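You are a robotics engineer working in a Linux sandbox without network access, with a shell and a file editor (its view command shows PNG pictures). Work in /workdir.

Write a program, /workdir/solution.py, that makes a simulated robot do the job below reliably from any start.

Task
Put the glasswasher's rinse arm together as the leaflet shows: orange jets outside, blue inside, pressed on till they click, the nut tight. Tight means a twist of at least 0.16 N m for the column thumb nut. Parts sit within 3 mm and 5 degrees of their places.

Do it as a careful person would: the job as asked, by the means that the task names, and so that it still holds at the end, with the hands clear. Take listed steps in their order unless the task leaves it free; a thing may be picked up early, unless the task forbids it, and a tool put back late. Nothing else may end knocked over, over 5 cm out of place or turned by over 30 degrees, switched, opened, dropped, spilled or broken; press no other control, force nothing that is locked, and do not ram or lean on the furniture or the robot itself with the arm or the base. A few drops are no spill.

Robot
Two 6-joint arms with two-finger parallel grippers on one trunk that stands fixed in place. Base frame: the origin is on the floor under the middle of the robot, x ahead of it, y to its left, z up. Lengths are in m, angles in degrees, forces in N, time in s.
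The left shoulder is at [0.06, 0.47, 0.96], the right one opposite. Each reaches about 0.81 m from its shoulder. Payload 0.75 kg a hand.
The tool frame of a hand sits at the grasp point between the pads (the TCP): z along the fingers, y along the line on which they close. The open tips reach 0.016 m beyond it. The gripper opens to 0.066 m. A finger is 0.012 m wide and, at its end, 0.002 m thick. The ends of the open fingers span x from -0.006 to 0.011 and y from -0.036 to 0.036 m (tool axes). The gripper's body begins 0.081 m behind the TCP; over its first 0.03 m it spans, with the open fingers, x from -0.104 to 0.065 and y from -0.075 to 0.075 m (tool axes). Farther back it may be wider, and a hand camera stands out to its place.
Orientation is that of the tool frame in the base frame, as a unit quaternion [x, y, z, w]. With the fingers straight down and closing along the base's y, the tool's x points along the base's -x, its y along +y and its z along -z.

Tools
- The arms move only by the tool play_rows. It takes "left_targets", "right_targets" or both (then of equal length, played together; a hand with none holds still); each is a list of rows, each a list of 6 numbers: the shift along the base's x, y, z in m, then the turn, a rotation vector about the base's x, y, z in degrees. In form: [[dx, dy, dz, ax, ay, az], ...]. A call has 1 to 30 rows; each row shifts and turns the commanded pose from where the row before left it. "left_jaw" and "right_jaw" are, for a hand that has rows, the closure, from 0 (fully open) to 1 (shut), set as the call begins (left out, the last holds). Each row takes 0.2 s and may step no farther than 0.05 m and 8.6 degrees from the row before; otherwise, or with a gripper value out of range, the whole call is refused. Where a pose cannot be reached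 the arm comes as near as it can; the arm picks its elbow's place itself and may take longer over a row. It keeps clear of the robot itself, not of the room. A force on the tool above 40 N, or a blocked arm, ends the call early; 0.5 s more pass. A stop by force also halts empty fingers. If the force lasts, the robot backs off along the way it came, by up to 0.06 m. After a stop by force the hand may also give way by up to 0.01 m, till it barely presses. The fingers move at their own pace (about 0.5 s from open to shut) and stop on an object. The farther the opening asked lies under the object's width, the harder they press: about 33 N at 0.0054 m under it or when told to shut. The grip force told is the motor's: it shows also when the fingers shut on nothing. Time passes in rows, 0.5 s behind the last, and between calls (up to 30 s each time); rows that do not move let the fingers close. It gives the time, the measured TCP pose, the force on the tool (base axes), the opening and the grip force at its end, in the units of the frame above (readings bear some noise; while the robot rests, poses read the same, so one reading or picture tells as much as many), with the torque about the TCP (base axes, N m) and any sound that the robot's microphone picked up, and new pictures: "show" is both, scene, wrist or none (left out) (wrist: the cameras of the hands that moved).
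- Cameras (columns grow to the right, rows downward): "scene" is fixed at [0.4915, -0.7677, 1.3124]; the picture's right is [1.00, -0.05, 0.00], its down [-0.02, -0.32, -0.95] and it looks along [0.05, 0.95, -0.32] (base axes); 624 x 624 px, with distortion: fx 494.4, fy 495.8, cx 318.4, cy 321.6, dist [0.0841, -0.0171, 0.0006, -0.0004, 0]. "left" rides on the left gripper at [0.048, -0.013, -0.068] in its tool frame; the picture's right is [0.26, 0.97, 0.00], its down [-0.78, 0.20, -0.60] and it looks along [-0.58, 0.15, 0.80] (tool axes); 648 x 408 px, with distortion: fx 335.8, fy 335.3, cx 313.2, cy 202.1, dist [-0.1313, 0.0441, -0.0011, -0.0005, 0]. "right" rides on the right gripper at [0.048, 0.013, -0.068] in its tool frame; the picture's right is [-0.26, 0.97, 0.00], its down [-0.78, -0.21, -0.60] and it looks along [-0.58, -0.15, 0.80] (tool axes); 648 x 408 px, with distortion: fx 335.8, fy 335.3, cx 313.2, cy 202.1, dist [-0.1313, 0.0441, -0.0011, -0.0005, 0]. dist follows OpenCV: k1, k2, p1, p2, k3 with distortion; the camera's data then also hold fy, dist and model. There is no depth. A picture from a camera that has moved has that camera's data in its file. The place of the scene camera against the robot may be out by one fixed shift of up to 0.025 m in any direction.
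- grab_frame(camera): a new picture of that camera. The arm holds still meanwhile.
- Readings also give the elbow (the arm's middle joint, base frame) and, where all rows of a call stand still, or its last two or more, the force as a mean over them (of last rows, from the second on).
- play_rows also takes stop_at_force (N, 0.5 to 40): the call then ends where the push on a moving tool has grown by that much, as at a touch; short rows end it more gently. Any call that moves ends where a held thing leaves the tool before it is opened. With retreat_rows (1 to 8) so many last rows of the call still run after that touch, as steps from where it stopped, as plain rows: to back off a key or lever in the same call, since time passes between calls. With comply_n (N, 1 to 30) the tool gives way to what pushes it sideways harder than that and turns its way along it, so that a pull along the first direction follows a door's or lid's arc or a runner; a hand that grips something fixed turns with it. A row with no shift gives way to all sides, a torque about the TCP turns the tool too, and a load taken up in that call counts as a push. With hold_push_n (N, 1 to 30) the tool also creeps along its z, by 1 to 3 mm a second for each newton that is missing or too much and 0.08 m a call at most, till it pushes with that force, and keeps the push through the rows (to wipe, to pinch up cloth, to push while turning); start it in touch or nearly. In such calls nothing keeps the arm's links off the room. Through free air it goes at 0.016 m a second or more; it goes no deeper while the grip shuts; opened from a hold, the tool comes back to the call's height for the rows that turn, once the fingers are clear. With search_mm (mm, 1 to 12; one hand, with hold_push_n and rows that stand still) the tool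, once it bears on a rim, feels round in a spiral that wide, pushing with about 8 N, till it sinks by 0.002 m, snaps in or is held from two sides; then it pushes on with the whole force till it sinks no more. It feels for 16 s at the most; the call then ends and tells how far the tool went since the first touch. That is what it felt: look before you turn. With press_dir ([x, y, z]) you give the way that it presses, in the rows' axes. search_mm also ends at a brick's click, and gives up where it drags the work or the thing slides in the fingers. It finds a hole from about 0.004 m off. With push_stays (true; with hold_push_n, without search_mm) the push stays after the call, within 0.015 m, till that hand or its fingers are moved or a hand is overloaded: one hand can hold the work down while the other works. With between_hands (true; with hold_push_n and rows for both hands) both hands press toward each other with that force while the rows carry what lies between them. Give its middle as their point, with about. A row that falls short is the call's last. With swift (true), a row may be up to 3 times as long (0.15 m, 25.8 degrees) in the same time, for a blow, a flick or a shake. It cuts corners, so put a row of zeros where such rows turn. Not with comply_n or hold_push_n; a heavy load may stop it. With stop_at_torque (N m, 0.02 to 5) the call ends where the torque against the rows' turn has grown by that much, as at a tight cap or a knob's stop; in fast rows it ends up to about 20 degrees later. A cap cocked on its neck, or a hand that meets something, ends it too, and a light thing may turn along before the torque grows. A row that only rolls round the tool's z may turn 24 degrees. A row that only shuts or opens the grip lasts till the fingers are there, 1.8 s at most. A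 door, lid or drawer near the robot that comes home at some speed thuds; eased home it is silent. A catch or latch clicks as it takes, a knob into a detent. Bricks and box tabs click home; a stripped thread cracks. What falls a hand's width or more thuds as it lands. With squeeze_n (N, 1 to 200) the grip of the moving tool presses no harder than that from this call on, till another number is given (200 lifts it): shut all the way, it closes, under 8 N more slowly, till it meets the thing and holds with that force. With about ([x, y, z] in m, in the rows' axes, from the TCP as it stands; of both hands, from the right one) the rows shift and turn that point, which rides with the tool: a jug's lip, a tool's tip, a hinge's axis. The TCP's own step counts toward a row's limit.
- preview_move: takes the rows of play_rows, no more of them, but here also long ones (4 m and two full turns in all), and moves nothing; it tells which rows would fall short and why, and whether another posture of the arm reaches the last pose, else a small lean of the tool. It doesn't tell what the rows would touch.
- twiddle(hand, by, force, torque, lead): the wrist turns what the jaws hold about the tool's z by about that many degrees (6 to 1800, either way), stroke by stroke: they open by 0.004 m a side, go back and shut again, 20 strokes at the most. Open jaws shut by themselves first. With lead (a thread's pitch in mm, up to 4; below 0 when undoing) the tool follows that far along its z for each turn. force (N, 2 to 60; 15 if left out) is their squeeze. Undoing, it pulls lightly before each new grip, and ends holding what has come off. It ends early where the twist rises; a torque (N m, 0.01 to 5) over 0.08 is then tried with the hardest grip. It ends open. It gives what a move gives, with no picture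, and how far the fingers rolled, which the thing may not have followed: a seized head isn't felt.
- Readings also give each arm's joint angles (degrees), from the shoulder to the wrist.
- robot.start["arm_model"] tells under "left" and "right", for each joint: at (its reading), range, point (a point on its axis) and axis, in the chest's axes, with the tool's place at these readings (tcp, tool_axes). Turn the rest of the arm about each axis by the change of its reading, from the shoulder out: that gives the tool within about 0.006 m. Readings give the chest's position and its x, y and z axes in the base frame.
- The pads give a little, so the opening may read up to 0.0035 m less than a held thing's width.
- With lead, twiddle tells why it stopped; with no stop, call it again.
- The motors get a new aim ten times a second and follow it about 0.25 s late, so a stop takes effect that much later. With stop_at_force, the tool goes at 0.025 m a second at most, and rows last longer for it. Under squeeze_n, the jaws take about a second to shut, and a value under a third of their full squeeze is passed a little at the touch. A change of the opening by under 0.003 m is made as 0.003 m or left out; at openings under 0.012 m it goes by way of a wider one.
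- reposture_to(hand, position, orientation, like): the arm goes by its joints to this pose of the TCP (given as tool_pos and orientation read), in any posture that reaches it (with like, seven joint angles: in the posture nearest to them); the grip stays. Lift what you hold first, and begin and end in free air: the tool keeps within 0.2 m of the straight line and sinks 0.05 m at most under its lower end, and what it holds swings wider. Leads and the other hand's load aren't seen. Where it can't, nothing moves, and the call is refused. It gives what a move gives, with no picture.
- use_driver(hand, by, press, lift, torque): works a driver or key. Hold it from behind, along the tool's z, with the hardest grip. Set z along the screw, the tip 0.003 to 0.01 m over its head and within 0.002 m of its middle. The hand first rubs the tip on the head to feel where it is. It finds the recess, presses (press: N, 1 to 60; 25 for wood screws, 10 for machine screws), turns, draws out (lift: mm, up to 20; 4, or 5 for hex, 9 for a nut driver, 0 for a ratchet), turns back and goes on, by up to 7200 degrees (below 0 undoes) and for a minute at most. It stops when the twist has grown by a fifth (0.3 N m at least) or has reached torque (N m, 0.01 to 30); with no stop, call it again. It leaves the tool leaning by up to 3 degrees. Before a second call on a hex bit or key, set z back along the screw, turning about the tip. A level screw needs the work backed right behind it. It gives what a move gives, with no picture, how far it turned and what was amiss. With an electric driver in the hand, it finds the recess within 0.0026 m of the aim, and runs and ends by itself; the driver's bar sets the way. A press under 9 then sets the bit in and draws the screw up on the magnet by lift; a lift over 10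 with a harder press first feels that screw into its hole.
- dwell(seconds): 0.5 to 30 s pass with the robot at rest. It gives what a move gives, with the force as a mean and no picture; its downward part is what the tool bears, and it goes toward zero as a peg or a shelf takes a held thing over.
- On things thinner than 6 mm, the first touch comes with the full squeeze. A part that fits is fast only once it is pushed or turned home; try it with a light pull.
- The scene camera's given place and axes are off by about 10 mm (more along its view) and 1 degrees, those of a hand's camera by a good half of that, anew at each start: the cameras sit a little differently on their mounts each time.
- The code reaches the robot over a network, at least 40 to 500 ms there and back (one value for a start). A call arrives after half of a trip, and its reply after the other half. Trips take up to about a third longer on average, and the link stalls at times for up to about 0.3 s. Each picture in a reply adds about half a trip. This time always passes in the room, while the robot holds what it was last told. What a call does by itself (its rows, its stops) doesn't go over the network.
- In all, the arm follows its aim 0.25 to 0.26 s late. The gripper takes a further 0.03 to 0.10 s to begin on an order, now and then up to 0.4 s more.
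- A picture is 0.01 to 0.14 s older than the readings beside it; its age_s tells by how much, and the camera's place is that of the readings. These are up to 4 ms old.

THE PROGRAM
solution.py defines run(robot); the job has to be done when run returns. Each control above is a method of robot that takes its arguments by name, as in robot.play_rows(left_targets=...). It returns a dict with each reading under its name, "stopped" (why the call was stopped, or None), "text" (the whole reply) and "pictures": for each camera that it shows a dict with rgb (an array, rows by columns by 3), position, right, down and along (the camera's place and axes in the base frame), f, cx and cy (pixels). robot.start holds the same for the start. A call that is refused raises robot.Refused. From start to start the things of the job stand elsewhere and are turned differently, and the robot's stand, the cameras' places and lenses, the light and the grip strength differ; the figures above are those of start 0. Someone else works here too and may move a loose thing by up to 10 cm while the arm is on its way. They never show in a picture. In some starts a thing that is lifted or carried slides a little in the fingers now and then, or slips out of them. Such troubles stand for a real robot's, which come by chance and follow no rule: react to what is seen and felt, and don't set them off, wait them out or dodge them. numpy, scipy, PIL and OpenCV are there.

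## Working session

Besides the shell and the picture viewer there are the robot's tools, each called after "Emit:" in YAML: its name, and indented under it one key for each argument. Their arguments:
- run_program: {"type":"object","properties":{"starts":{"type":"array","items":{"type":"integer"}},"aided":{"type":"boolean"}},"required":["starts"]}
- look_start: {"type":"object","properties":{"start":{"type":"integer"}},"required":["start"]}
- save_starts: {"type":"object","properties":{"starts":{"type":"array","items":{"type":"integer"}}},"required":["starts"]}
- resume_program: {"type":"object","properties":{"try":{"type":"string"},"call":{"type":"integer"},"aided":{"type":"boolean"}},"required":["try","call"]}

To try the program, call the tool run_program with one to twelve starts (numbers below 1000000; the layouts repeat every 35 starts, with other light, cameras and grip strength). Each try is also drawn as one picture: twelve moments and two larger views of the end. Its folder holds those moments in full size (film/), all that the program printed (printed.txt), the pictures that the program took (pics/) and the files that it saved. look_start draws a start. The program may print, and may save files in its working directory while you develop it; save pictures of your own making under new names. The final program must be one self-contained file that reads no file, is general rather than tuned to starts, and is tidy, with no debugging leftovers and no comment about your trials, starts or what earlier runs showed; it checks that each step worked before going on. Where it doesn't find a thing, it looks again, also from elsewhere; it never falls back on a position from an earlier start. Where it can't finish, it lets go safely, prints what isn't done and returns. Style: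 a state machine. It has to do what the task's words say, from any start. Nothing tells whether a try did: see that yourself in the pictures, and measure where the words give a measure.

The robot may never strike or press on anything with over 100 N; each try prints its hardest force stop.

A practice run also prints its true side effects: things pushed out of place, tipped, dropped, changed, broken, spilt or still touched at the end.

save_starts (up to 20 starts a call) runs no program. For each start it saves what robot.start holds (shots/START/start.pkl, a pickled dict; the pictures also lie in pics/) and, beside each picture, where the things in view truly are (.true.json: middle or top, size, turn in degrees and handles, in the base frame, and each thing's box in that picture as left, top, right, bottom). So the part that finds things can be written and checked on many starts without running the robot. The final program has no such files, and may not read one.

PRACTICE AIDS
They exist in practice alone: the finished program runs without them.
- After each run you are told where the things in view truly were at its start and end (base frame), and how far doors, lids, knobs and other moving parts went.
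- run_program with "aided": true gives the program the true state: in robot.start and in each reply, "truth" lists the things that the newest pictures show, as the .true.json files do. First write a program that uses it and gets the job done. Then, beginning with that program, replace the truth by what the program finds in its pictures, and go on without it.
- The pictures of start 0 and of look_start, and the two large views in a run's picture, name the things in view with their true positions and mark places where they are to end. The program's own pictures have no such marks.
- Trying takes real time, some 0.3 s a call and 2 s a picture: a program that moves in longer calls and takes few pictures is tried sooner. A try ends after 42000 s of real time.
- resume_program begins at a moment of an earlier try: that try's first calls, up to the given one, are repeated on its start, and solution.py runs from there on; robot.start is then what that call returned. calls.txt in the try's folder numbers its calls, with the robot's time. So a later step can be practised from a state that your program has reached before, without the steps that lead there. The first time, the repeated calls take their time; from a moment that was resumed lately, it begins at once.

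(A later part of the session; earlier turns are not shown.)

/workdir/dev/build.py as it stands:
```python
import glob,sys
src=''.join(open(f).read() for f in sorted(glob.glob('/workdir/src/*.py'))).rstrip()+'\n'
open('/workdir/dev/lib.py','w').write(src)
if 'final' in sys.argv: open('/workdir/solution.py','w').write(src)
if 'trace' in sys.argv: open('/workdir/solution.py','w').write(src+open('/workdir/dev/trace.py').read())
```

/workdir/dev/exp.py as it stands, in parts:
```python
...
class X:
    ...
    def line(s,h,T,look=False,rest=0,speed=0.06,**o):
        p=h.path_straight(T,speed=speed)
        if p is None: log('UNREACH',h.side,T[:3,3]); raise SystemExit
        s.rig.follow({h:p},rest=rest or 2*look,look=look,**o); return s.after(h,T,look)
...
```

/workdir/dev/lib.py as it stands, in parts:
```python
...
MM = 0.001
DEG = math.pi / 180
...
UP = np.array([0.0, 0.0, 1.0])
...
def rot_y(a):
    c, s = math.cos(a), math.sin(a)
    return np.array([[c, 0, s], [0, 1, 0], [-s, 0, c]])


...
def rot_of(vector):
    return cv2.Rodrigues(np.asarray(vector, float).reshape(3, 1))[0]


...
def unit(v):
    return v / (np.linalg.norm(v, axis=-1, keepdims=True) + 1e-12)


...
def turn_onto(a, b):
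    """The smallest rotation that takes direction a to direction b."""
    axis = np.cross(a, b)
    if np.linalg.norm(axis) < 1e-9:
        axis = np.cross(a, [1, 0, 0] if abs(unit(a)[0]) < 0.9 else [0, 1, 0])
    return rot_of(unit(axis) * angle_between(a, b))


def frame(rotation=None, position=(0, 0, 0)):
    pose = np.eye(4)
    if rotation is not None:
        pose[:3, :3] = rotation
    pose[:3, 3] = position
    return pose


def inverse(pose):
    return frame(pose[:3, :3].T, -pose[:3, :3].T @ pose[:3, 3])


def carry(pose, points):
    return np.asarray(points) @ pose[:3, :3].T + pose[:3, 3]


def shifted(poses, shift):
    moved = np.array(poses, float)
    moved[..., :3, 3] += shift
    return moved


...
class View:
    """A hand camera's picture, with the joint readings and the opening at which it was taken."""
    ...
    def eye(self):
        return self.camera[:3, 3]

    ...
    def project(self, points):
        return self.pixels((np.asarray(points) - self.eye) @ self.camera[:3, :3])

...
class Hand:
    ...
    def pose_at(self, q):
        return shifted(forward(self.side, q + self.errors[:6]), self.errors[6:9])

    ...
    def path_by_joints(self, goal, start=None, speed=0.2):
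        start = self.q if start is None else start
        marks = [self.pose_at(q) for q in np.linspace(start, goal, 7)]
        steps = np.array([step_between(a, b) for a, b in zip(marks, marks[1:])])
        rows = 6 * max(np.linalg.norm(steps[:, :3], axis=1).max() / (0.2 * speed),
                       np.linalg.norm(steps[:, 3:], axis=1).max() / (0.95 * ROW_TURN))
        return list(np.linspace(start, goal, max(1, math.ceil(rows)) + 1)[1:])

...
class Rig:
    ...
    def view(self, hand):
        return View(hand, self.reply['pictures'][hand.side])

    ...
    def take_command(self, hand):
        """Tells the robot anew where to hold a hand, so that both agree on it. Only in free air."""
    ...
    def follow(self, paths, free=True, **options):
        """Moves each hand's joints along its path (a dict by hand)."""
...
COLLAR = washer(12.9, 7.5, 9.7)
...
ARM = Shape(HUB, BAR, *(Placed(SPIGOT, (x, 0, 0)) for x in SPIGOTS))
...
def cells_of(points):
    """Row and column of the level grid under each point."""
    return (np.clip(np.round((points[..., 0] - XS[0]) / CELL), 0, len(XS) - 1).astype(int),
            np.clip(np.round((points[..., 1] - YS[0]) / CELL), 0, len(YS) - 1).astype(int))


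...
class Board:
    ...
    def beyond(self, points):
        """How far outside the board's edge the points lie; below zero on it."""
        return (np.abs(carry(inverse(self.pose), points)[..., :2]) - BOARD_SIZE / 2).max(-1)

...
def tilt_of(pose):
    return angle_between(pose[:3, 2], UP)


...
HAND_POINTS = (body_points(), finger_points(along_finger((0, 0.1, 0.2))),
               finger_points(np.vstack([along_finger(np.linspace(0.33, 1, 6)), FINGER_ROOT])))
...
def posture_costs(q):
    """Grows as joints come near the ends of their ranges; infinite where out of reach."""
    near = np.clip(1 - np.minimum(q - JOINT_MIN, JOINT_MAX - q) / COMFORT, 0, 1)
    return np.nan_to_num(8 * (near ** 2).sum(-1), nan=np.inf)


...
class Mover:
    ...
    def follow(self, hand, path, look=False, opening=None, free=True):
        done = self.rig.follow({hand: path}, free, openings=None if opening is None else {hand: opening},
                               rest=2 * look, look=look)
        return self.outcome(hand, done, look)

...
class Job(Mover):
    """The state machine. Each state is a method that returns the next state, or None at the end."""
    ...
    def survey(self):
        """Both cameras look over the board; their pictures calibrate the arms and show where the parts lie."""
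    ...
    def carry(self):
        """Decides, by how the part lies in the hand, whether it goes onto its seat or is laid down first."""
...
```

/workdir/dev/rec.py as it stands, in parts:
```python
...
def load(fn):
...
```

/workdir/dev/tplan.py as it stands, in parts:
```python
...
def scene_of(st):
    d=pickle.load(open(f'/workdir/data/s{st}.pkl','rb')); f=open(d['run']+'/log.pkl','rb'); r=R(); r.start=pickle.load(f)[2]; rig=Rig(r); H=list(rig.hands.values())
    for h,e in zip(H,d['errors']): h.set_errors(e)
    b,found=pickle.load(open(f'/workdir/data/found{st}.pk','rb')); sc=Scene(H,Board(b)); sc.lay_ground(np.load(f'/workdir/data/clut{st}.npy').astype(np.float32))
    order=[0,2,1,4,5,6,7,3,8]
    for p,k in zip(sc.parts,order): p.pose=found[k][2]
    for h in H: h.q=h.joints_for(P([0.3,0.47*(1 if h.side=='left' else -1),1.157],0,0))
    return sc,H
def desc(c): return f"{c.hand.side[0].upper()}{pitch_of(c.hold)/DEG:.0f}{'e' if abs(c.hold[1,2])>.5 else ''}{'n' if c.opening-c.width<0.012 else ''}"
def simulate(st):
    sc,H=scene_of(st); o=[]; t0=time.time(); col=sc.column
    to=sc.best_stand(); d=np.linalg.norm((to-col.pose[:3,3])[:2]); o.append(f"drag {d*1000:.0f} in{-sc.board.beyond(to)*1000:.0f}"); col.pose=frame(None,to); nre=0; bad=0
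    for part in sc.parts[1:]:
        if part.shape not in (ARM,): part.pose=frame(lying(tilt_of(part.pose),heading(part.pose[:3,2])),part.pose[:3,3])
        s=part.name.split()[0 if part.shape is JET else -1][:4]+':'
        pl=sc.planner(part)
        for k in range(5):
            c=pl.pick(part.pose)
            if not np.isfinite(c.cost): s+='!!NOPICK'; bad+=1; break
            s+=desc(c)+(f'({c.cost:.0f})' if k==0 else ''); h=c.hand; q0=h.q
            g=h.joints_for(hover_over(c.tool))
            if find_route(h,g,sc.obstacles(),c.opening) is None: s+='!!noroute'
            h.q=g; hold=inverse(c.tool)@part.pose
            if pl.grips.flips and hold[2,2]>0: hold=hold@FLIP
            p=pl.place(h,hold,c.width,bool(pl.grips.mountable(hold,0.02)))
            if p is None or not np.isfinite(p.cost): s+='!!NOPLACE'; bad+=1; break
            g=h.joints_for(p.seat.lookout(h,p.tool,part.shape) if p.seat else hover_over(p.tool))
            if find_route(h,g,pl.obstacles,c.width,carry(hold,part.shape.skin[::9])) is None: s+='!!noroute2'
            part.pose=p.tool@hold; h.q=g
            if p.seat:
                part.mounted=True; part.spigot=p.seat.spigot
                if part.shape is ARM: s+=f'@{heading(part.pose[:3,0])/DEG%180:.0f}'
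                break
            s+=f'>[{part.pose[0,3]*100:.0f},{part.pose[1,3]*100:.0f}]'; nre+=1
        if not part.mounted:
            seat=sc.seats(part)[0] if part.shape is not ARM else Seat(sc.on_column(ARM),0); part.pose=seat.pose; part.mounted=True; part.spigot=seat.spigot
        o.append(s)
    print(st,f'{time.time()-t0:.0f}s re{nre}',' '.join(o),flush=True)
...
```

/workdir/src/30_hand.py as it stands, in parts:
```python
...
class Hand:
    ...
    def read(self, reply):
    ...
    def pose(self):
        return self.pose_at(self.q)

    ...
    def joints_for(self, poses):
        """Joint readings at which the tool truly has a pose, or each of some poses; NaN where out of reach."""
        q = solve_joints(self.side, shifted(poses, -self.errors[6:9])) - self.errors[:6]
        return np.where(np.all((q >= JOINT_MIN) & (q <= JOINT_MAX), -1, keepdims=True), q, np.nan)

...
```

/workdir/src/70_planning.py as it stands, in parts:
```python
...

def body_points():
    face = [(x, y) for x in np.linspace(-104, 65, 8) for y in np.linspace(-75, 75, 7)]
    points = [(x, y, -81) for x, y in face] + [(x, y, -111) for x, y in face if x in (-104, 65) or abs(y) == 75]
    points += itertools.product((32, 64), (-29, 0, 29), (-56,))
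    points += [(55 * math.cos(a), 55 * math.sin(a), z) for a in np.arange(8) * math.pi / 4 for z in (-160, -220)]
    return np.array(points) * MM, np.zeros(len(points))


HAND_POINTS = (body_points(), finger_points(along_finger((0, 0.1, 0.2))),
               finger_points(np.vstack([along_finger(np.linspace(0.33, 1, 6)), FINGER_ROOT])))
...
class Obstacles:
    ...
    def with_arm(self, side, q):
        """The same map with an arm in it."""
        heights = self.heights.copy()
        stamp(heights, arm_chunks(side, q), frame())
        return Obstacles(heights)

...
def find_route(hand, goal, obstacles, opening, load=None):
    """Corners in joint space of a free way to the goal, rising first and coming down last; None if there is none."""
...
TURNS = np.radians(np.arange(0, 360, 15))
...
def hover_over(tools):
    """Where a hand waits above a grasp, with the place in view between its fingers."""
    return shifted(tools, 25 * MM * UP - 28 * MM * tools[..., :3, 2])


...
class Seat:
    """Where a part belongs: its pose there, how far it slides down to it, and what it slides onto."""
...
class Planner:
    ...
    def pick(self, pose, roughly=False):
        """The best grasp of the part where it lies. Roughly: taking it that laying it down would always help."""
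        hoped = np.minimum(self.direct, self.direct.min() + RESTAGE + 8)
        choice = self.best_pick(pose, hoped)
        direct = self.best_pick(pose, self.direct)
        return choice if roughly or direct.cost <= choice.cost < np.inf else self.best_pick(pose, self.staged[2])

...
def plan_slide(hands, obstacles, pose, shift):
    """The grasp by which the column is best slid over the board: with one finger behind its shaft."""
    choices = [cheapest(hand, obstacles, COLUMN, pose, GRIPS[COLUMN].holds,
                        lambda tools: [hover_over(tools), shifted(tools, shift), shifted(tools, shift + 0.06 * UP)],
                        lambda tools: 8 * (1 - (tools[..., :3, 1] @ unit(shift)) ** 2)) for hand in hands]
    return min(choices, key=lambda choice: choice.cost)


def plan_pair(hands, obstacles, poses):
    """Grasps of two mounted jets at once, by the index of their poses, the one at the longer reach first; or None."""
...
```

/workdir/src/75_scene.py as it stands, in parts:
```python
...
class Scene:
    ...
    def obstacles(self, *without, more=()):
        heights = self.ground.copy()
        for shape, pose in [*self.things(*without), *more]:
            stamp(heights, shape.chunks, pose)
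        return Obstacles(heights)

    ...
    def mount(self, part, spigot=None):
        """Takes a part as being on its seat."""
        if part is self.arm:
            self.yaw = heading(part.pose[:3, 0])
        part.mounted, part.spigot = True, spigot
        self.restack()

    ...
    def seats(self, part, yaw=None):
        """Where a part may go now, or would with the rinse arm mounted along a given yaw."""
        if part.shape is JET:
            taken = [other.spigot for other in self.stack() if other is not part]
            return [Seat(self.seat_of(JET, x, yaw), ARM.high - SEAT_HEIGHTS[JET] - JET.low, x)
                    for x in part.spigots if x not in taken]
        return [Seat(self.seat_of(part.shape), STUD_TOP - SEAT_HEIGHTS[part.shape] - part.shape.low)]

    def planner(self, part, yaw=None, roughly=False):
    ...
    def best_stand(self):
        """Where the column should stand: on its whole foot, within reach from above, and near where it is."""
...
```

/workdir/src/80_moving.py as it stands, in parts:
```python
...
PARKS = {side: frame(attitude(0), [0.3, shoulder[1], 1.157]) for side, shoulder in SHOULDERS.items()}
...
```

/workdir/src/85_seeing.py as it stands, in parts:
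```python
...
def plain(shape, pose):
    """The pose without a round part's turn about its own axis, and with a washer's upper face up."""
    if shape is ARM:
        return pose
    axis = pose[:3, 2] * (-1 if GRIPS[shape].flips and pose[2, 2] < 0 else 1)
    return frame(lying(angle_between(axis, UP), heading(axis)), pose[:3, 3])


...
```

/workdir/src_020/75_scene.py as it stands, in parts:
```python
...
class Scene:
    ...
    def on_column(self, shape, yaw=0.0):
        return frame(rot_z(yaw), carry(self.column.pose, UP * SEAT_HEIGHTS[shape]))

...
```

```bash
cd /workdir && python - <<'E'
s=open('dev/tplan.py').read()
s=s.replace("""to=sc.best_stand(); d=np.linalg.norm((to-col.pose[:3,3])[:2]); o.append(f"drag {d*1000:.0f} in{-sc.board.beyond(to)*1000:.0f}"); col.pose=frame(None,to); nre=0; bad=0""",
"""to=sc.best_stand(); d=np.linalg.norm((to-col.pose[:3,3])[:2]); o.append(f"drag {d*1000:.0f} in{-sc.board.beyond(to)*1000:.0f}"); nre=0; bad=0
    if d>0.012: c=plan_slide(H,sc.obstacles(col),col.pose,(to-col.pose[:3,3])*[1,1,0]); o.append(f'sl{desc(c)}({c.cost:.0f})')
    col.pose=frame(None,to)""")
s=s.replace("part.mounted=True; part.spigot=p.seat.spigot\n","sc.mount(part,p.seat.spigot)\n")
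s=s.replace("""            seat=sc.seats(part)[0] if part.shape is not ARM else Seat(sc.on_column(ARM),0); part.pose=seat.pose; part.mounted=True; part.spigot=seat.spigot
        o.append(s)""","""            seat=sc.seats(part)[0]; part.pose=seat.pose; sc.mount(part,seat.spigot)
        if part in (sc.parts[4],sc.parts[6]):
            jets=[j for j in sc.parts if j.name==part.name]; cs=plan_pair(H,sc.obstacles(*jets),[j.pose for j in jets])
            s+=' PAIR:'+('!!NONE' if cs is None else ''.join(f'{desc(c)}({c.cost:.0f})' for c in cs.values()))
            if cs:
                a,b=cs.values(); b.hand.q=b.hand.joints_for(PARKS[b.hand.side])
                if find_route(b.hand,b.hand.joints_for(hover_over(b.tool)),sc.obstacles().with_arm(a.hand.side,a.hand.joints_for(a.tool)),0.05) is None: s+='!!noroute3'
        o.append(s)""")
s=s.replace("""{'e' if abs(c.hold[1,2])>.5 else ''}""","""{'e' if abs(c.hold[1,2])>.5 else ''}{'T' if abs(c.hold[1,0])>.6 and c.width>0.04 else ''}""")
s=s.replace("hold=inverse(c.tool)@part.pose\n","hold=inverse(c.tool)@part.pose\n")
open('dev/tplan.py','w').write(s)
E
python dev/build.py && cd dev && (python tplan.py 2 3 4 5 6 7 8 9 10 11 13 14 15 16 18 20 21 > /tmp/a.txt 2>&1 & python tplan.py 22 23 24 25 27 28 30 31 32 33 35 47 52 54 61 64 69 71 > /tmp/b.txt 2>&1; wait; cat /tmp/a.txt /tmp/b.txt)
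```

```text
2 7s re3 drag 0 in88 ring:L-7(1) arm:L15(3)@60 blue:L-45(5) blue:R-52n(18) PAIR:R-38(2)L23(1) oran:L-52n(18) oran:R90(33)>[47,-12]L-45 PAIR:R23(1)L-7(1) coll:R15(31)>[37,-8]L-30 nut:R30(40)>[32,12]L-0n
3 5s re2 drag 0 in87 ring:L-15(1) arm:L-15(1)@75 blue:R-52n(11) blue:L-180e(43)>[37,28]L-45 PAIR:R-38(2)L-7(1) oran:R-52(5) oran:L-52(5) PAIR:R-23(1)L-7(1) coll:L-15(2) nut:R-15(33)>[31,8]L-0
4 7s re5 drag 0 in65 ring:L-15(1) arm:L30(6)@30 blue:R82(32)>[42,-8]R-45 blue:L82(30)>[51,28]L-52 PAIR:R-45(2)L-15(1) oran:L-52(5) oran:R98n(39)>[42,-8]L-52 PAIR:R30(1)L-23(1) coll:L23(5) nut:R-7(55)>[42,-4]L23>[42,24]L-0
5 4s re1 drag 11 in77 ring:L-0(1) arm:L-23(4)@60 blue:R-52(5) blue:L-52n(12) PAIR:R-23(1)L38(3) oran:R-52(7) oran:L-52(5) PAIR:R-15(1)L-7(1) coll:R38(10) nut:R23(33)>[31,11]L-0
6 4s re2 drag 55 in61 slL-0(1) ring:L-15(2) arm:L30n(12)@45 blue:L-52(6) blue:R-52(4) PAIR:R-38(2)L-7(1) oran:L-52(5) oran:L-45(5) PAIR:R-23(1)L-7(1) coll:R-23(32)>[47,-1]L23 nut:R45(47)>[32,19]L-0
7 7s re4 drag 0 in60 ring:L-7(1) arm:L-30T(39)>[51,24]L-0@45 blue:L-45(6) blue:R-90(32)>[37,-4]L-38 PAIR:R30(1)L-23(1) oran:L-45(5) oran:R90(31)>[37,-4]R-52 PAIR:R-23(1)L-7(1) coll:L23(4) nut:L23(30)>[37,24]L-0
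8 4s re2 drag 50 in61 slL7(1) ring:L-23(3) arm:R45T(41)>[37,-1]L-15@135 blue:R-52n(13) blue:L-52(4) PAIR:R-30(1)L-30(2) oran:L-52(5) oran:R-52(5) PAIR:R-30(1)L-7(0) coll:L-30(4) nut:R-7(32)>[31,-2]L-0
9 10s re5 drag 40 in64 slL-0(1) ring:L-7(1) arm:L-15(1)@30 blue:L-90(30)>[37,24]L-52 blue:R-52(4) PAIR:R-38(2)L-23(1) oran:L98(31)>[37,-0]R-52 oran:R-105(33)>[37,-8]L-38 PAIR:R23(1)L-7(1) coll:R30(30)>[37,-0]L7 nut:R15(28)>[37,4]L-0
10 7s re3 drag 10 in62 ring:L-0(1) arm:L38(8)@60 blue:L-52(4) blue:R-90(33)>[47,-12]L-45 PAIR:R-30(2)L-7(0) oran:L-52(5) oran:R98(35)>[47,-12]L-45 PAIR:R23(1)L-7(0) coll:L-15(2) nut:R-30(40)>[32,16]L-0n
11 9s re3 drag 15 in61 slL-0(1) ring:L-0(1) arm:L-7(1)@30 blue:L82(30)>[46,24]L-52 blue:R-90(32)>[42,-8]L-52 PAIR:R-30(1)L-23(1) oran:L-52(5) oran:L-52n(12) PAIR:R-23(1)L15(1) coll:L-7(1) nut:L15(29)>[37,20]L-0
13 5s re1 drag 11 in62 ring:L-7(1) arm:L30n(12)@0 blue:L-45(4) blue:L-52(4) PAIR:R-45(4)L-38(4) oran:L-45(6) oran:L-52(6) PAIR:R-60(5)L-7(1) coll:R38(8) nut:L30(30)>[46,19]L-0
14 9s re4 drag 50 in61 slL-0(1) ring:L-15(2) arm:L45T(41)>[52,20]L-0@90 blue:R-52(5) blue:L75(30)>[48,28]L-52 PAIR:R-45(2)L30(2) oran:R-52n(19) oran:L90(30)>[39,36]L-45 PAIR:R-38(2)L-7(1) coll:L-15(2) nut:R38(36)>[33,-0]L-0
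15 6s re2 drag 64 in60 slL7(1) ring:L15(6) arm:R38(10)@105 blue:L-82(31)>[46,29]L-52 blue:L-38(5) PAIR:R30(1)L38(2) oran:R-52(5) oran:L-52(6) PAIR:R-23(1)L-7(1) coll:L-7(2) nut:R-0(32)>[31,1]L-0
16 8s re3 drag 0 in63 ring:L-7(1) arm:L-23n(11)@75 blue:R82(31)>[37,-13]R-52 blue:L-52(9) PAIR:R-23(1)L-30(3) oran:L-45(5) oran:R82(34)>[37,-17]L-38 PAIR:R-15(1)L-7(0) coll:R38(8) nut:R30(34)>[32,15]L-0
18 7s re3 drag 25 in61 slL-0(1) ring:L-15(1) arm:L15(2)@60 blue:L-45n(11) blue:R-52(4) PAIR:R-30(1)L30(2) oran:L-52(5) oran:R-90(34)>[37,-12]L-45 PAIR:R23(1)L-7(1) coll:R38(33)>[50,4]L23 nut:L45n(39)>[37,24]L-0
20 6s re2 drag 47 in62 slR38(2) ring:L-7(1) arm:L-23n(10)@45 blue:R-45(5) blue:L112(32)>[45,25]L-52 PAIR:R-23(1)L-23(3) oran:R-45(4) oran:L-52(5) PAIR:L-7(1)R-15(1) coll:R-30(5) nut:R45(43)>[30,22]L-0
21 8s re3 drag 60 in63 slL-0(1) ring:L-15(2) arm:L7(2)@45 blue:L-52n(12) blue:L-52(5) PAIR:R-45(4)L23(1) oran:L142(38)>[36,41]L-52 oran:R82(31)>[36,-3]R-52 PAIR:R-30(1)L-7(1) coll:L-7(1) nut:L15(28)>[36,29]L-0
22 6s re3 drag 18 in72 slL15(1) ring:L-0(1) arm:L30(7)@30 blue:R82(32)>[42,-8]L-52 blue:L90(30)>[51,28]L-52 PAIR:R38(2)L-30(2) oran:L-52n(22) oran:R-52(5) PAIR:R-30(1)L-23(1) coll:L30n(12) nut:L45n(38)>[42,24]L-0
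23 5s re2 drag 50 in61 slL-0(1) ring:L-0(1) arm:L-7(1)@30 blue:L-52(4) blue:L-52(5) PAIR:R-45(4)L-15(1) oran:L-60n(45)>[37,9]L-52 oran:L-52n(11) PAIR:R30(2)L-0(1) coll:L-30(5) nut:R15(29)>[37,5]L-0
24 6s re3 drag 60 in61 slL-7(1) ring:L-0(1) arm:L-7(1)@45 blue:L-52n(12) blue:L-98(31)>[46,38]L-52 PAIR:R-52(4)L7(1) oran:L90(30)>[37,10]R-52 oran:L-45(7) PAIR:R-38(2)L-7(0) coll:L-7(1) nut:R23(35)>[37,6]L-0
25 4s re2 drag 67 in61 slL23(2) ring:L-0(1) arm:L30T(40)>[51,13]L-15@30 blue:L-52(5) blue:L-52n(11) PAIR:R30(1)L-52(2) oran:R-52(5) oran:L-45(5) PAIR:R-15(1)L-15(1) coll:R38(9) nut:L45n(41)>[38,21]L-0
27 8s re4 drag 50 in61 slL-0(1) ring:L-7(1) arm:L-15(1)@30 blue:L-45(6) blue:L120(34)>[37,28]L-45 PAIR:R38(2)L-38(5) oran:L82(30)>[37,4]R-52 oran:R82n(38)>[36,-8]L-52 PAIR:R23(1)L-7(1) coll:L38n(15) nut:R-15(29)>[37,4]L-0
28 8s re4 drag 20 in64 slL-0(1) ring:L-15(1) arm:L30n(13)@135 blue:L-52(8) blue:L-105(31)>[46,24]L-52 PAIR:R-45(4)L-52(4) oran:L90(31)>[37,4]R-52 oran:L112n(38)>[42,32]L-45 PAIR:R-45(2)L-7(0) coll:L-0(1) nut:R-15(28)>[37,4]L-0
30 6s re2 drag 0 in72 ring:L-7(1) arm:L15(3)@135 blue:L-45(4) blue:L-52(5) PAIR:R38(2)L-38(2) oran:L75(31)>[50,17]L-52 oran:R-52(5) PAIR:R-38(2)L-7(0) coll:!!NOPICK nut:R-7(32)>[31,0]L-0
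31 8s re3 drag 25 in63 slL-0(1) ring:L-23(2) arm:L-15(1)@90 blue:R-52n(18) blue:L-52(7) PAIR:R-38(2)L-23(2) oran:R90(31)>[37,-4]L-52 oran:L105(30)>[37,-4]R-52 PAIR:R-23(1)L-7(1) coll:!!NOPICK nut:R-15(33)>[31,8]L-0
32 6s re2 drag 81 in62 slL-0(5) ring:L-23(1) arm:L-15(1)@150 blue:L-52(7) blue:R-52n(11) PAIR:R-38(2)L-38(2) oran:L-52(5) oran:R75(31)>[46,-4]R-52 PAIR:R-38(2)L-7(1) coll:L-15(1) nut:L23(29)>[42,20]L-0
33 6s re2 drag 0 in87 ring:L-0(1) arm:L-15(2)@15 blue:L-52(6) blue:L-52n(11) PAIR:R38(2)L-52(2) oran:L-52n(11) oran:R-82(32)>[37,-0]L-45 PAIR:R30(1)L-23(1) coll:L-0(2) nut:R23(29)>[37,4]L-0
35 7s re3 drag 0 in60 ring:L-7(1) arm:L7(3)@105 blue:L-52(5) blue:R90(31)>[41,-8]R-52 PAIR:R-38(2)L-30(3) oran:L-45(5) oran:R90(34)>[41,-8]L-52 PAIR:R-30(2)L-7(1) coll:L-30(2) nut:R-15(33)>[36,4]L-0
47 14s re5 drag 45 in61 slL-0(1) ring:L-15(1) arm:L38(9)@105 blue:L75(31)>[38,-0]R-52 blue:R112(33)>[38,-8]R-52 PAIR:R-30(1)L-52(3) oran:L75(30)>[38,-0]L-52 oran:R105(32)>[38,-4]R-45 PAIR:R-30(1)L-7(1) coll:!!NOPICK nut:R-0(33)>[32,-0]L-0
52 9s re2 drag 0 in55 ring:L-7(1) arm:L7(2)@120 blue:L-45(5) blue:R-52(5) PAIR:R-38(2)L30(2) oran:L-45(8) oran:L-52(4) PAIR:R-38(1)L-7(1) coll:R-30(28)>[37,3]L-7 nut:R-15(29)>[37,3]L-0
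54 11s re4 drag 0 in65 ring:L-0(1) arm:L30T(39)>[51,19]L-0@15 blue:L-52(5) blue:L-52n(11) PAIR:R38(2)L-45(2) oran:L82(30)>[47,23]L-52 oran:R15(29)>[37,4]L-15 PAIR:R30(1)L23(1) coll:L7(2) nut:R-15(28)>[37,4]L-0
61 8s re3 drag 0 in76 ring:L-0(1) arm:L-23(2)@45 blue:L-52(5) blue:L-52n(12) PAIR:R-45(4)L7(1) oran:L-45(5) oran:R90(31)>[42,-8]L-52 PAIR:R38(2)L7(1) coll:L45n(37)>[42,28]L-7 nut:R-38n(52)>[36,0]L-0n
64 12s re5 drag 45 in63 slL-7(1) ring:L-7(1) arm:L30T(39)>[50,14]L-7@60 blue:L112(32)>[37,6]L-45 blue:R-38n(39)>[41,6]L-7 PAIR:R-60(3)L15(0) oran:R-45(4) oran:L-52n(12) PAIR:R-38(2)L-7(1) coll:L52n(41)>[37,34]L-7 nut:L-15(28)>[37,34]L-0
69 9s re5 drag 47 in63 slL23(2) ring:L-23(3) arm:R30T(39)>[42,3]L-7@120 blue:R-180en(49)>[42,-1]L-45 blue:L-52(7) PAIR:R-45(3)L-30(3) oran:L105(33)>[55,31]L-52 oran:R-52n(17) PAIR:R-38(2)L-7(0) coll:R30(28)>[42,3]L-15 nut:R15(33)>[36,3]L-0
71 8s re4 drag 55 in62 slL-0(1) ring:L52(36)>[37,20]L-0 arm:L-23(2)@135 blue:L98(31)>[50,24]L-52 blue:R-52(5) PAIR:R-38(2)L-38(2) oran:R-52(5) oran:L-180en(49)>[37,24]L-52 PAIR:R-38(2)L-7(0) coll:L-15(2) nut:L38(32)>[51,20]L-0
```

```bash
cd /workdir/dev && cat > t30.py <<'E'
from tplan import *
ims=[]
for st in (30,31,47):
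    sc,H=scene_of(st); col=sc.column; c=sc.parts[7]; p0=col.pose[:3,3]; to=sc.best_stand()
    print(st,'col',p0.round(3),'to',to.round(3),'collar',c.pose[:3,3].round(3),tilt_of(c.pose)/DEG,'dist',np.linalg.norm((c.pose[:3,3]-to)[:2]), 'beyond', sc.board.beyond(c.pose[:3,3]))
    c.pose=plain(COLLAR,c.pose)
    print('  before slide',sc.planner(c).pick(c.pose,roughly=True).cost); col.pose=frame(None,to); print('  after',sc.planner(c).pick(c.pose,roughly=True).cost)
    sc.parts[1].pose=None; sc.arm.pose=None
    print('  yaws',[round(sc.planner(c,y).pick(c.pose,roughly=True).cost) if np.isfinite(sc.planner(c,y).pick(c.pose,roughly=True).cost) else -1 for y in TURNS[:12]])
    h=sc.obstacles().heights; im=cv2.applyColorMap(np.clip((h-0.9)/0.08*255,0,255).astype(np.uint8),cv2.COLORMAP_JET); cv2.circle(im,tuple(int(v) for v in cells_of(c.pose[:3,3])[::-1]),10,(255,255,255),1)
    ims.append(im[::-1,::-1][130:400,90:600])
cv2.imwrite('m.png',np.vstack(ims))
E
python t30.py
```

```text
30 col [0.41 0.12 0.91] to [0.41 0.12 0.91] collar [0.6  0.03 0.91] 39.9995176380735 dist 0.21253479882336962 beyond 0.007591260034115477
  before slide inf
  after inf
  yaws [-1, -1, -1, -1, -1, -1, -1, -1, -1, -1, -1, -1]
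31 col [0.38 0.15 0.91] to [0.41 0.15 0.91] collar [0.61 0.08 0.91] 33.1167682968988 dist 0.21360953444788208 beyond 0.010618455397789495
  before slide 42.98185366667133
  after 44.49234873325502
  yaws [-1, -1, 42, 42, 42, 42, 42, 42, 45, -1, -1, -1]
47 col [0.36 0.11 0.91] to [0.41 0.11 0.91] collar [0.61 0.14 0.91] 36.7368581481395 dist 0.20570595076679637 beyond 0.009023985601983642
  before slide 36.77913790000077
  after 36.77913790000077
  yaws [-1, -1, -1, 44, 41, 35, 35, 35, 35, 35, 44, 44]
```

View /workdir/dev/m.png

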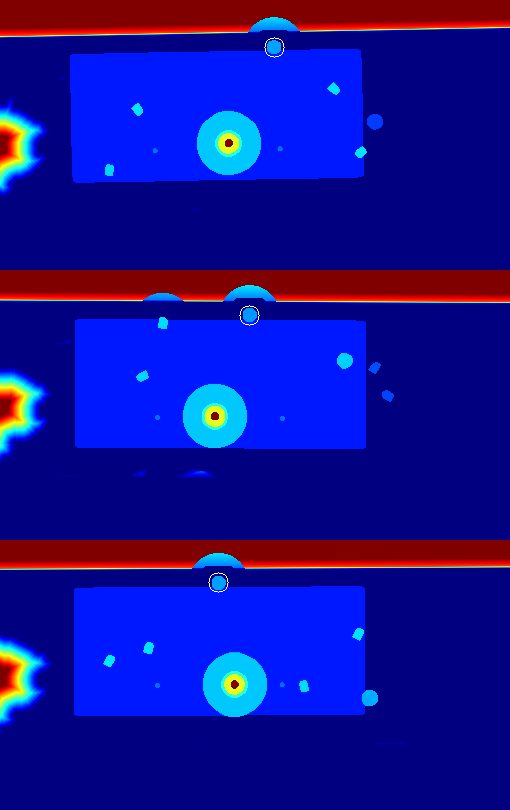

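```bash
cd /workdir && ls runs/021_start3/ runs/021_start3/film; python - <<'E'
import cv2,glob,numpy as np
fs=sorted(glob.glob('runs/021_start3/film/*'))
print([cv2.imread(f).shape for f in fs[:2]])
ims=[cv2.imread(f) for f in fs[2:8]]
cv2.imwrite('dev/m.png',np.vstack([np.hstack(ims[:3]),np.hstack(ims[3:6])]))
E
```

```text
runs/021_start3/:
calls.txt
film
film.png
fit
log.pkl
log.txt
pics
printed.txt
solution.py

runs/021_start3/film:
00_0s.png
01_24s.png
02_70s.png
03_103s.png
04_129s.png
05_162s.png
06_202s.png
07_254s.png
08_316s.png
09_416s.png
10_516s.png
11_625s.png
[(400, 640, 3), (400, 640, 3)]
```

View /workdir/dev/m.png

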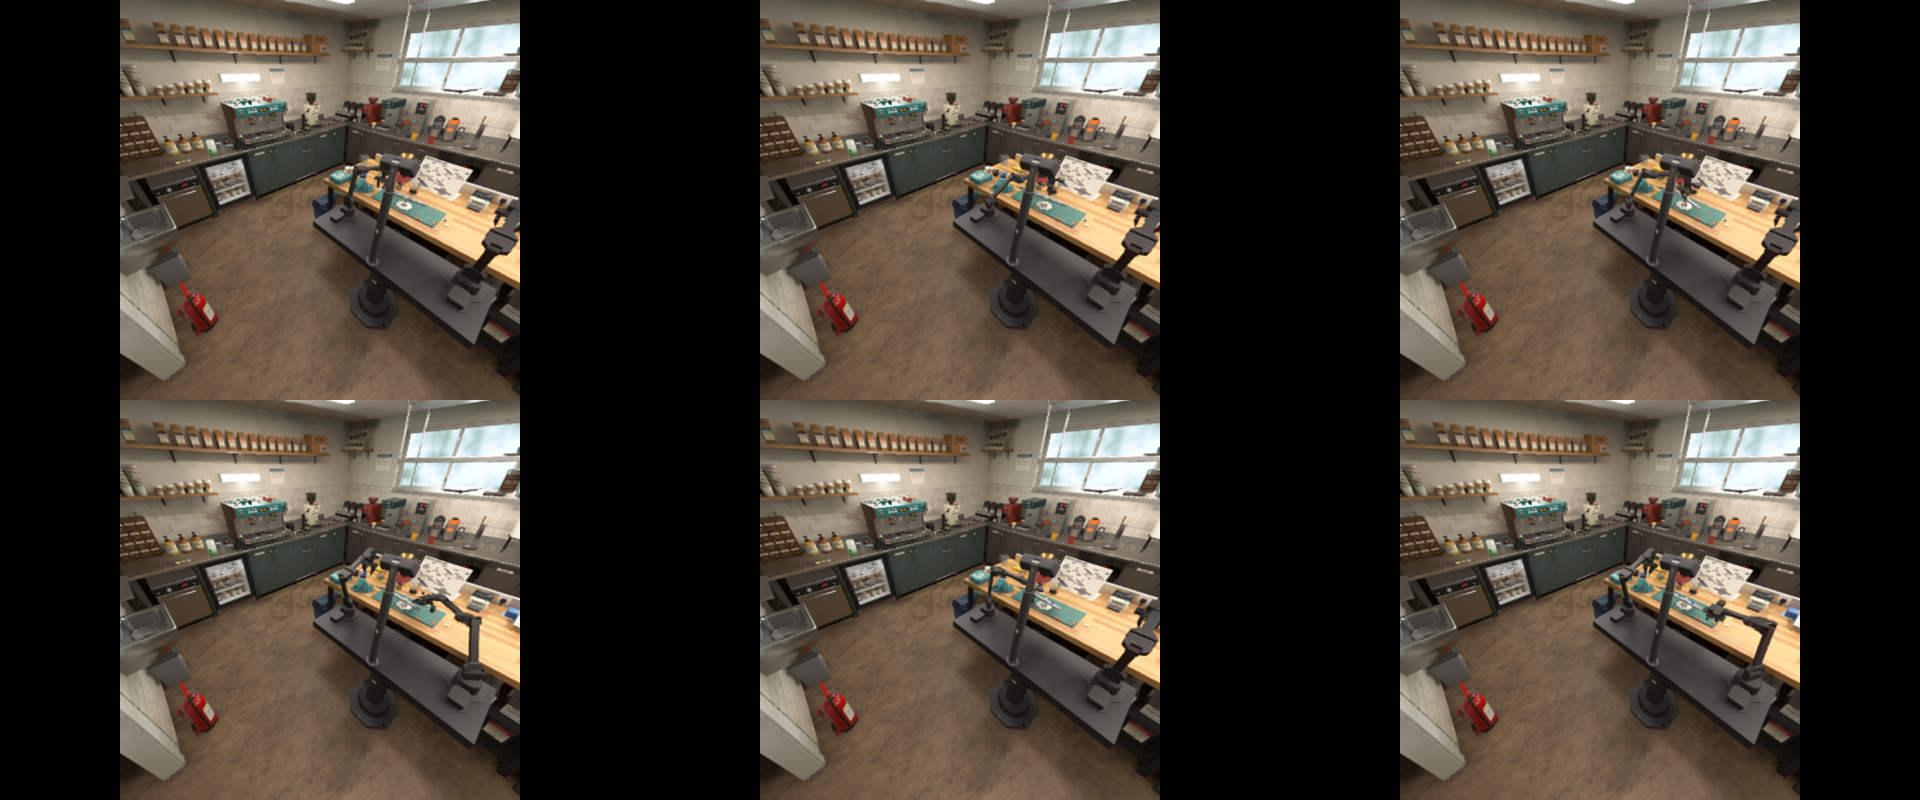

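```bash
cd /workdir && cat > dev/exp_hand.py <<'E'

def run(robot):
    import pickle
    job=Job(robot); job.survey(); L,Rh=job.hands; rng=np.random.default_rng(0); out=[]
    def search(d):
        best=None
        for _ in range(60):
            qs=rng.uniform(np.radians([-80,-40,40,-110,15,-160]),np.radians([-20,20,120,110,120,160]),(40,6))
            for q in qs:
                T=L.pose_at(q); c=carry(T,[-0.015,0,-0.09])
                if T[2,3]<1.08 or c[2]<1.13 or T[0,3]<0.25 or T[0,3]>0.55 or T[1,3]<0.05: continue
                w=T[:3,:3]@unit(np.array(d,float)); eye=c+0.3*w
                if w[1]>-0.5 or eye[2]<1.12 or eye[0]<0.25: continue
                for roll in TURNS[::2]:
                    axes=turn_onto(unit(Rh.mount[:3,2]-0.35*Rh.mount[:3,1]),-w); axes=rot_of(w*roll)@axes
                    U=frame(axes,eye-axes@Rh.mount[:3,3]); r=Rh.joints_for(U)
                    if U[2,3]<1.08: continue
                    cost=posture_costs(r)+np.abs(r-Rh.q).max()+np.abs(q-L.q).max()
                    if np.isfinite(cost) and (best is None or cost<best[0]): best=(cost,q,r)
        return best
    for d in [(0,0,1),(0,1,0),(0,-1,0),(1,0,0),(-1,0,0),(1,0,1.5),(-1,0,1.5),(0,1,1.5)]:
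        b=search(d); print(d,b is not None)
        if b is None: continue
        job.rig.follow({h:h.path_by_joints(h.joints_for(shifted(PARKS[h.side],UP*0.02)),speed=0.25) for h in job.hands})
        ok=job.rig.follow({L:L.path_by_joints(b[1],speed=0.25),Rh:Rh.path_by_joints(b[2],speed=0.25)},rest=3,look=True)
        if not ok:
            print(job.rig.reply['stopped'],job.rig.reply['text'][-300:])
            for h in job.hands: job.rig.take_command(h)
            continue
        v=job.rig.view(Rh); out.append((d,L.pose,v.camera,v.rgb,v.focal,v.centre,v.lens))
    pickle.dump(out,open('hand.pkl','wb'))
E
cat dev/lib.py dev/exp_hand.py > solution.py
```

```text
(no output)
```

Emit:
run_program:
  starts: [3]
  aided: true

```text
start 3: the program ran to its end; ended at 145 s after 29 calls; force stops 0; side effects: none; picture: runs/022_start3/film.png
truly, at the start (base frame, m): rinse column middle [0.43, 0.14, 0.96], turned -90.0 degrees; bearing ring middle [0.427, 0.394, 0.918], turned 165.0 degrees; rinse arm middle [0.556, 0.161, 0.925], turned -84.0 degrees; thrust collar middle [0.344, -0.026, 0.917], turned 143.0 degrees; rinse jet middle [0.379, -0.131, 0.92], turned -96.0 degrees; rinse jet middle [0.501, -0.174, 0.908], turned -166.0 degrees; column thumb nut middle [0.449, -0.207, 0.907], turned 30.0 degrees; rinse parts board middle [0.47, 0.14, 0.909], turned -90.0 degrees
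truly, at the end (base frame, m): rinse column middle [0.43, 0.14, 0.96], turned -90.0 degrees; bearing ring middle [0.427, 0.394, 0.918], turned 165.0 degrees; rinse arm middle [0.556, 0.161, 0.925], turned -84.0 degrees; thrust collar middle [0.344, -0.026, 0.917], turned 143.0 degrees; rinse jet middle [0.379, -0.131, 0.92], turned -96.0 degrees; column thumb nut middle [0.449, -0.207, 0.907], turned 30.0 degrees; rinse parts board middle [0.47, 0.14, 0.909], turned -90.0 degrees
truly, parts that move: grinder crank turns from 0 (shut) to 360 (open) degrees: -0 at the start, -0 to -0 on the way, -0 at the end; print key slides from 0 (shut) to 3 (open) mm: -0 at the start, -0 to -0 on the way, -0 at the end
(0, 0, 1) True
(0, 1, 0) True
(0, -1, 0) True
(1, 0, 0) True
(-1, 0, 0) True
(1, 0, 1.5) True
(-1, 0, 1.5) True
(0, 1, 1.5) True
```

```bash
cd /workdir && cat > dev/thand.py <<'E'
import sys; sys.path.insert(0,'/workdir/dev')
from lib import *
import pickle
D=pickle.load(open('runs/022_start3/hand.pkl','rb')); ims=[]
for d,T,cam,rgb,f,c,lens in D:
    v=View.__new__(View); v.camera=cam; v.focal=f; v.centre=c; v.lens=lens
    k=2.2; o=v.project(carry(T,[-0.015,0,-0.09])); S=480
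    im=cv2.warpAffine((255*(rgb[:,:,::-1]/255.)**0.55).astype(np.uint8),np.array([[k,0,S/2-o[0]*k],[0,k,S/2-o[1]*k]]),(S,S),flags=cv2.INTER_CUBIC)
    P=lambda p:tuple(int(x) for x in (v.project(carry(T,np.array(p)*MM))-o)*k+S/2)
    if 'pts' in sys.argv:
        for pts,sp in HAND_POINTS:
            for p in pts+sp[:,None]*[0,0.066,0]: cv2.circle(im,P(p*1000),1,(0,255,255),-1)
    else:
      for z,col in ((-81,(0,255,255)),(-111,(255,0,255))):
        cs=[(-104,-75),(65,-75),(65,75),(-104,75)]
        for a,b in zip(cs,cs[1:]+cs[:1]): cv2.line(im,P((*a,z)),P((*b,z)),col,1)
      cv2.circle(im,P((0,0,0)),3,(0,0,255),-1); cv2.circle(im,P((48,-13,-68)),3,(0,255,0),-1); cv2.circle(im,P((-104,0,-81)),3,(255,0,0),-1)
    cv2.putText(im,str(d),(4,16),0,0.5,(255,255,255),1); ims.append(im)
cv2.imwrite('dev/m.png',np.vstack([np.hstack(ims[:4]),np.hstack(ims[4:8])]))
E
python dev/thand.py
```

```text
(no output)
```

View /workdir/dev/m.png

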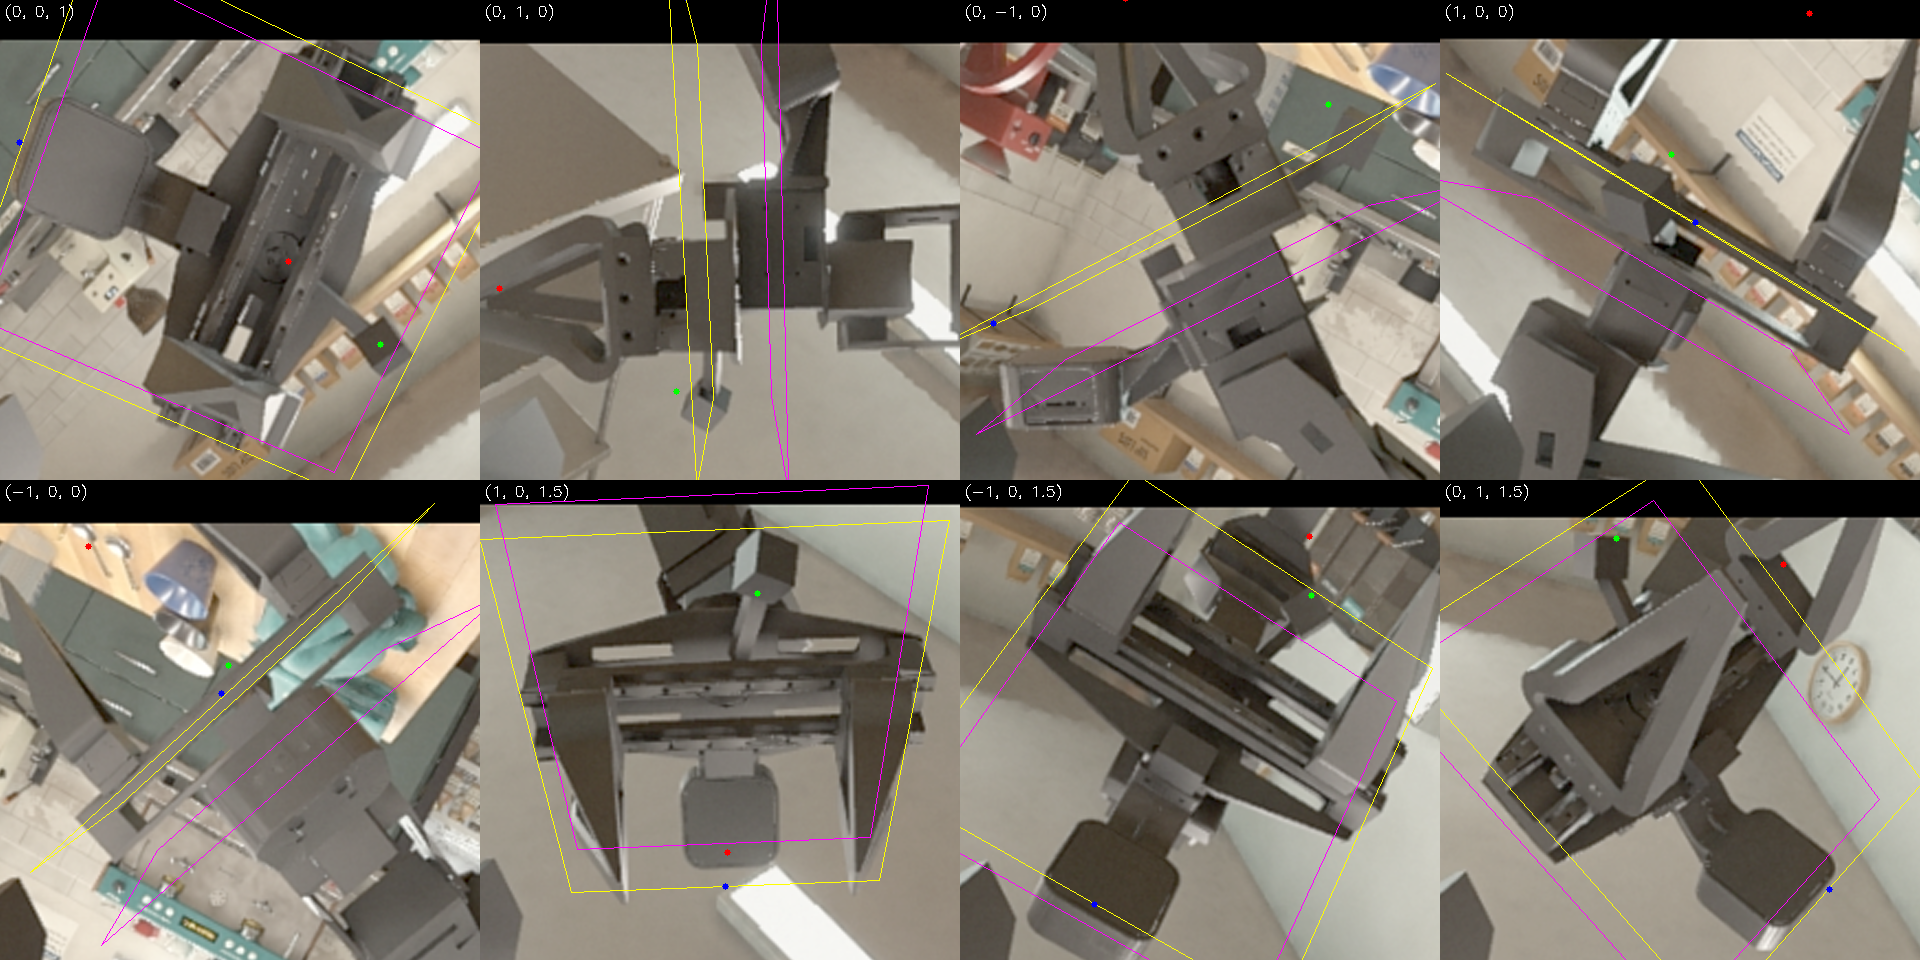

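```bash
cd /workdir && python - <<'E'
P='src/70_planning.py'
s=open(P).read()
a=s.index('def body_points():'); b=s.index('HAND_POINTS = ')
s=s[:a]+'''def box_points(middle, size, tilt=0):
    """Points over the faces of a box, at most 20 mm apart; its middle and size are in mm, its tilt is about y."""
    grid = np.array(list(itertools.product(*(np.linspace(-1, 1, math.ceil(edge / 20) + 1) for edge in size))))
    return (grid[np.abs(grid).max(1) == 1] * size / 2 @ rot_y(tilt * DEG).T + middle) * MM


def body_points():
    """The hand behind its fingers: their rail, a housing on one side, the camera on the other, and the wrist."""
    points = np.vstack([box_points((0, 0, -86), (40, 152, 20)), box_points((-86, 0, -112), (44, 44, 26), 25),
                        box_points((-42, 0, -115), (40, 36, 20)), box_points((46, 0, -82), (40, 54, 20)),
                        box_points((0, 0, -170), (60, 60, 100))])
    return points, np.zeros(len(points))


'''+s[b:]
open(P,'w').write(s)
E
python dev/build.py && python dev/thand.py pts; grep -n "FINGER_" src/40_calibration.py | head; python -c "
import sys; sys.path.insert(0,'dev')
from lib import *
print([len(p) for p,_ in HAND_POINTS])"
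```

```text
9:FINGER_TIP = np.array([[8.1, 0, 15.8], [-1.3, -0.1, 15.55], [8.5, 2.2, 15.2], [-1.3, 2.2, 15.2]]) * MM
10:FINGER_KNUCKLE = np.array([[19.1, 6.05, -39.2], [-21.66, 5.59, -40], [18.96, 25.41, -37.33], [-21, 25, -38]]) * MM
11:FINGER_ROOT = np.array([[28, 6.4, -48], [-25, 6.5, -49], [28, 28, -46], [-25, 28, -46],
13:FINGER_EDGES = [(FINGER_TIP[0], FINGER_TIP[1], np.linspace(0.15, 0.85, 8)),
14:                (FINGER_TIP[1], FINGER_KNUCKLE[1], np.linspace(0.04, 0.85, 20)),
15:                (np.array([7.92, 0.75, 18.46]) * MM, FINGER_KNUCKLE[2], np.linspace(0.09, 0.85, 20))]
23:    for piece in (np.vstack([FINGER_TIP, FINGER_KNUCKLE]), np.vstack([FINGER_KNUCKLE, FINGER_ROOT])):
38:    return [np.vstack(both_fingers(np.vstack([a + (t[:, None] + ahead) * (b - a) for a, b, t in FINGER_EDGES]), opening))
[220, 36, 88]
```

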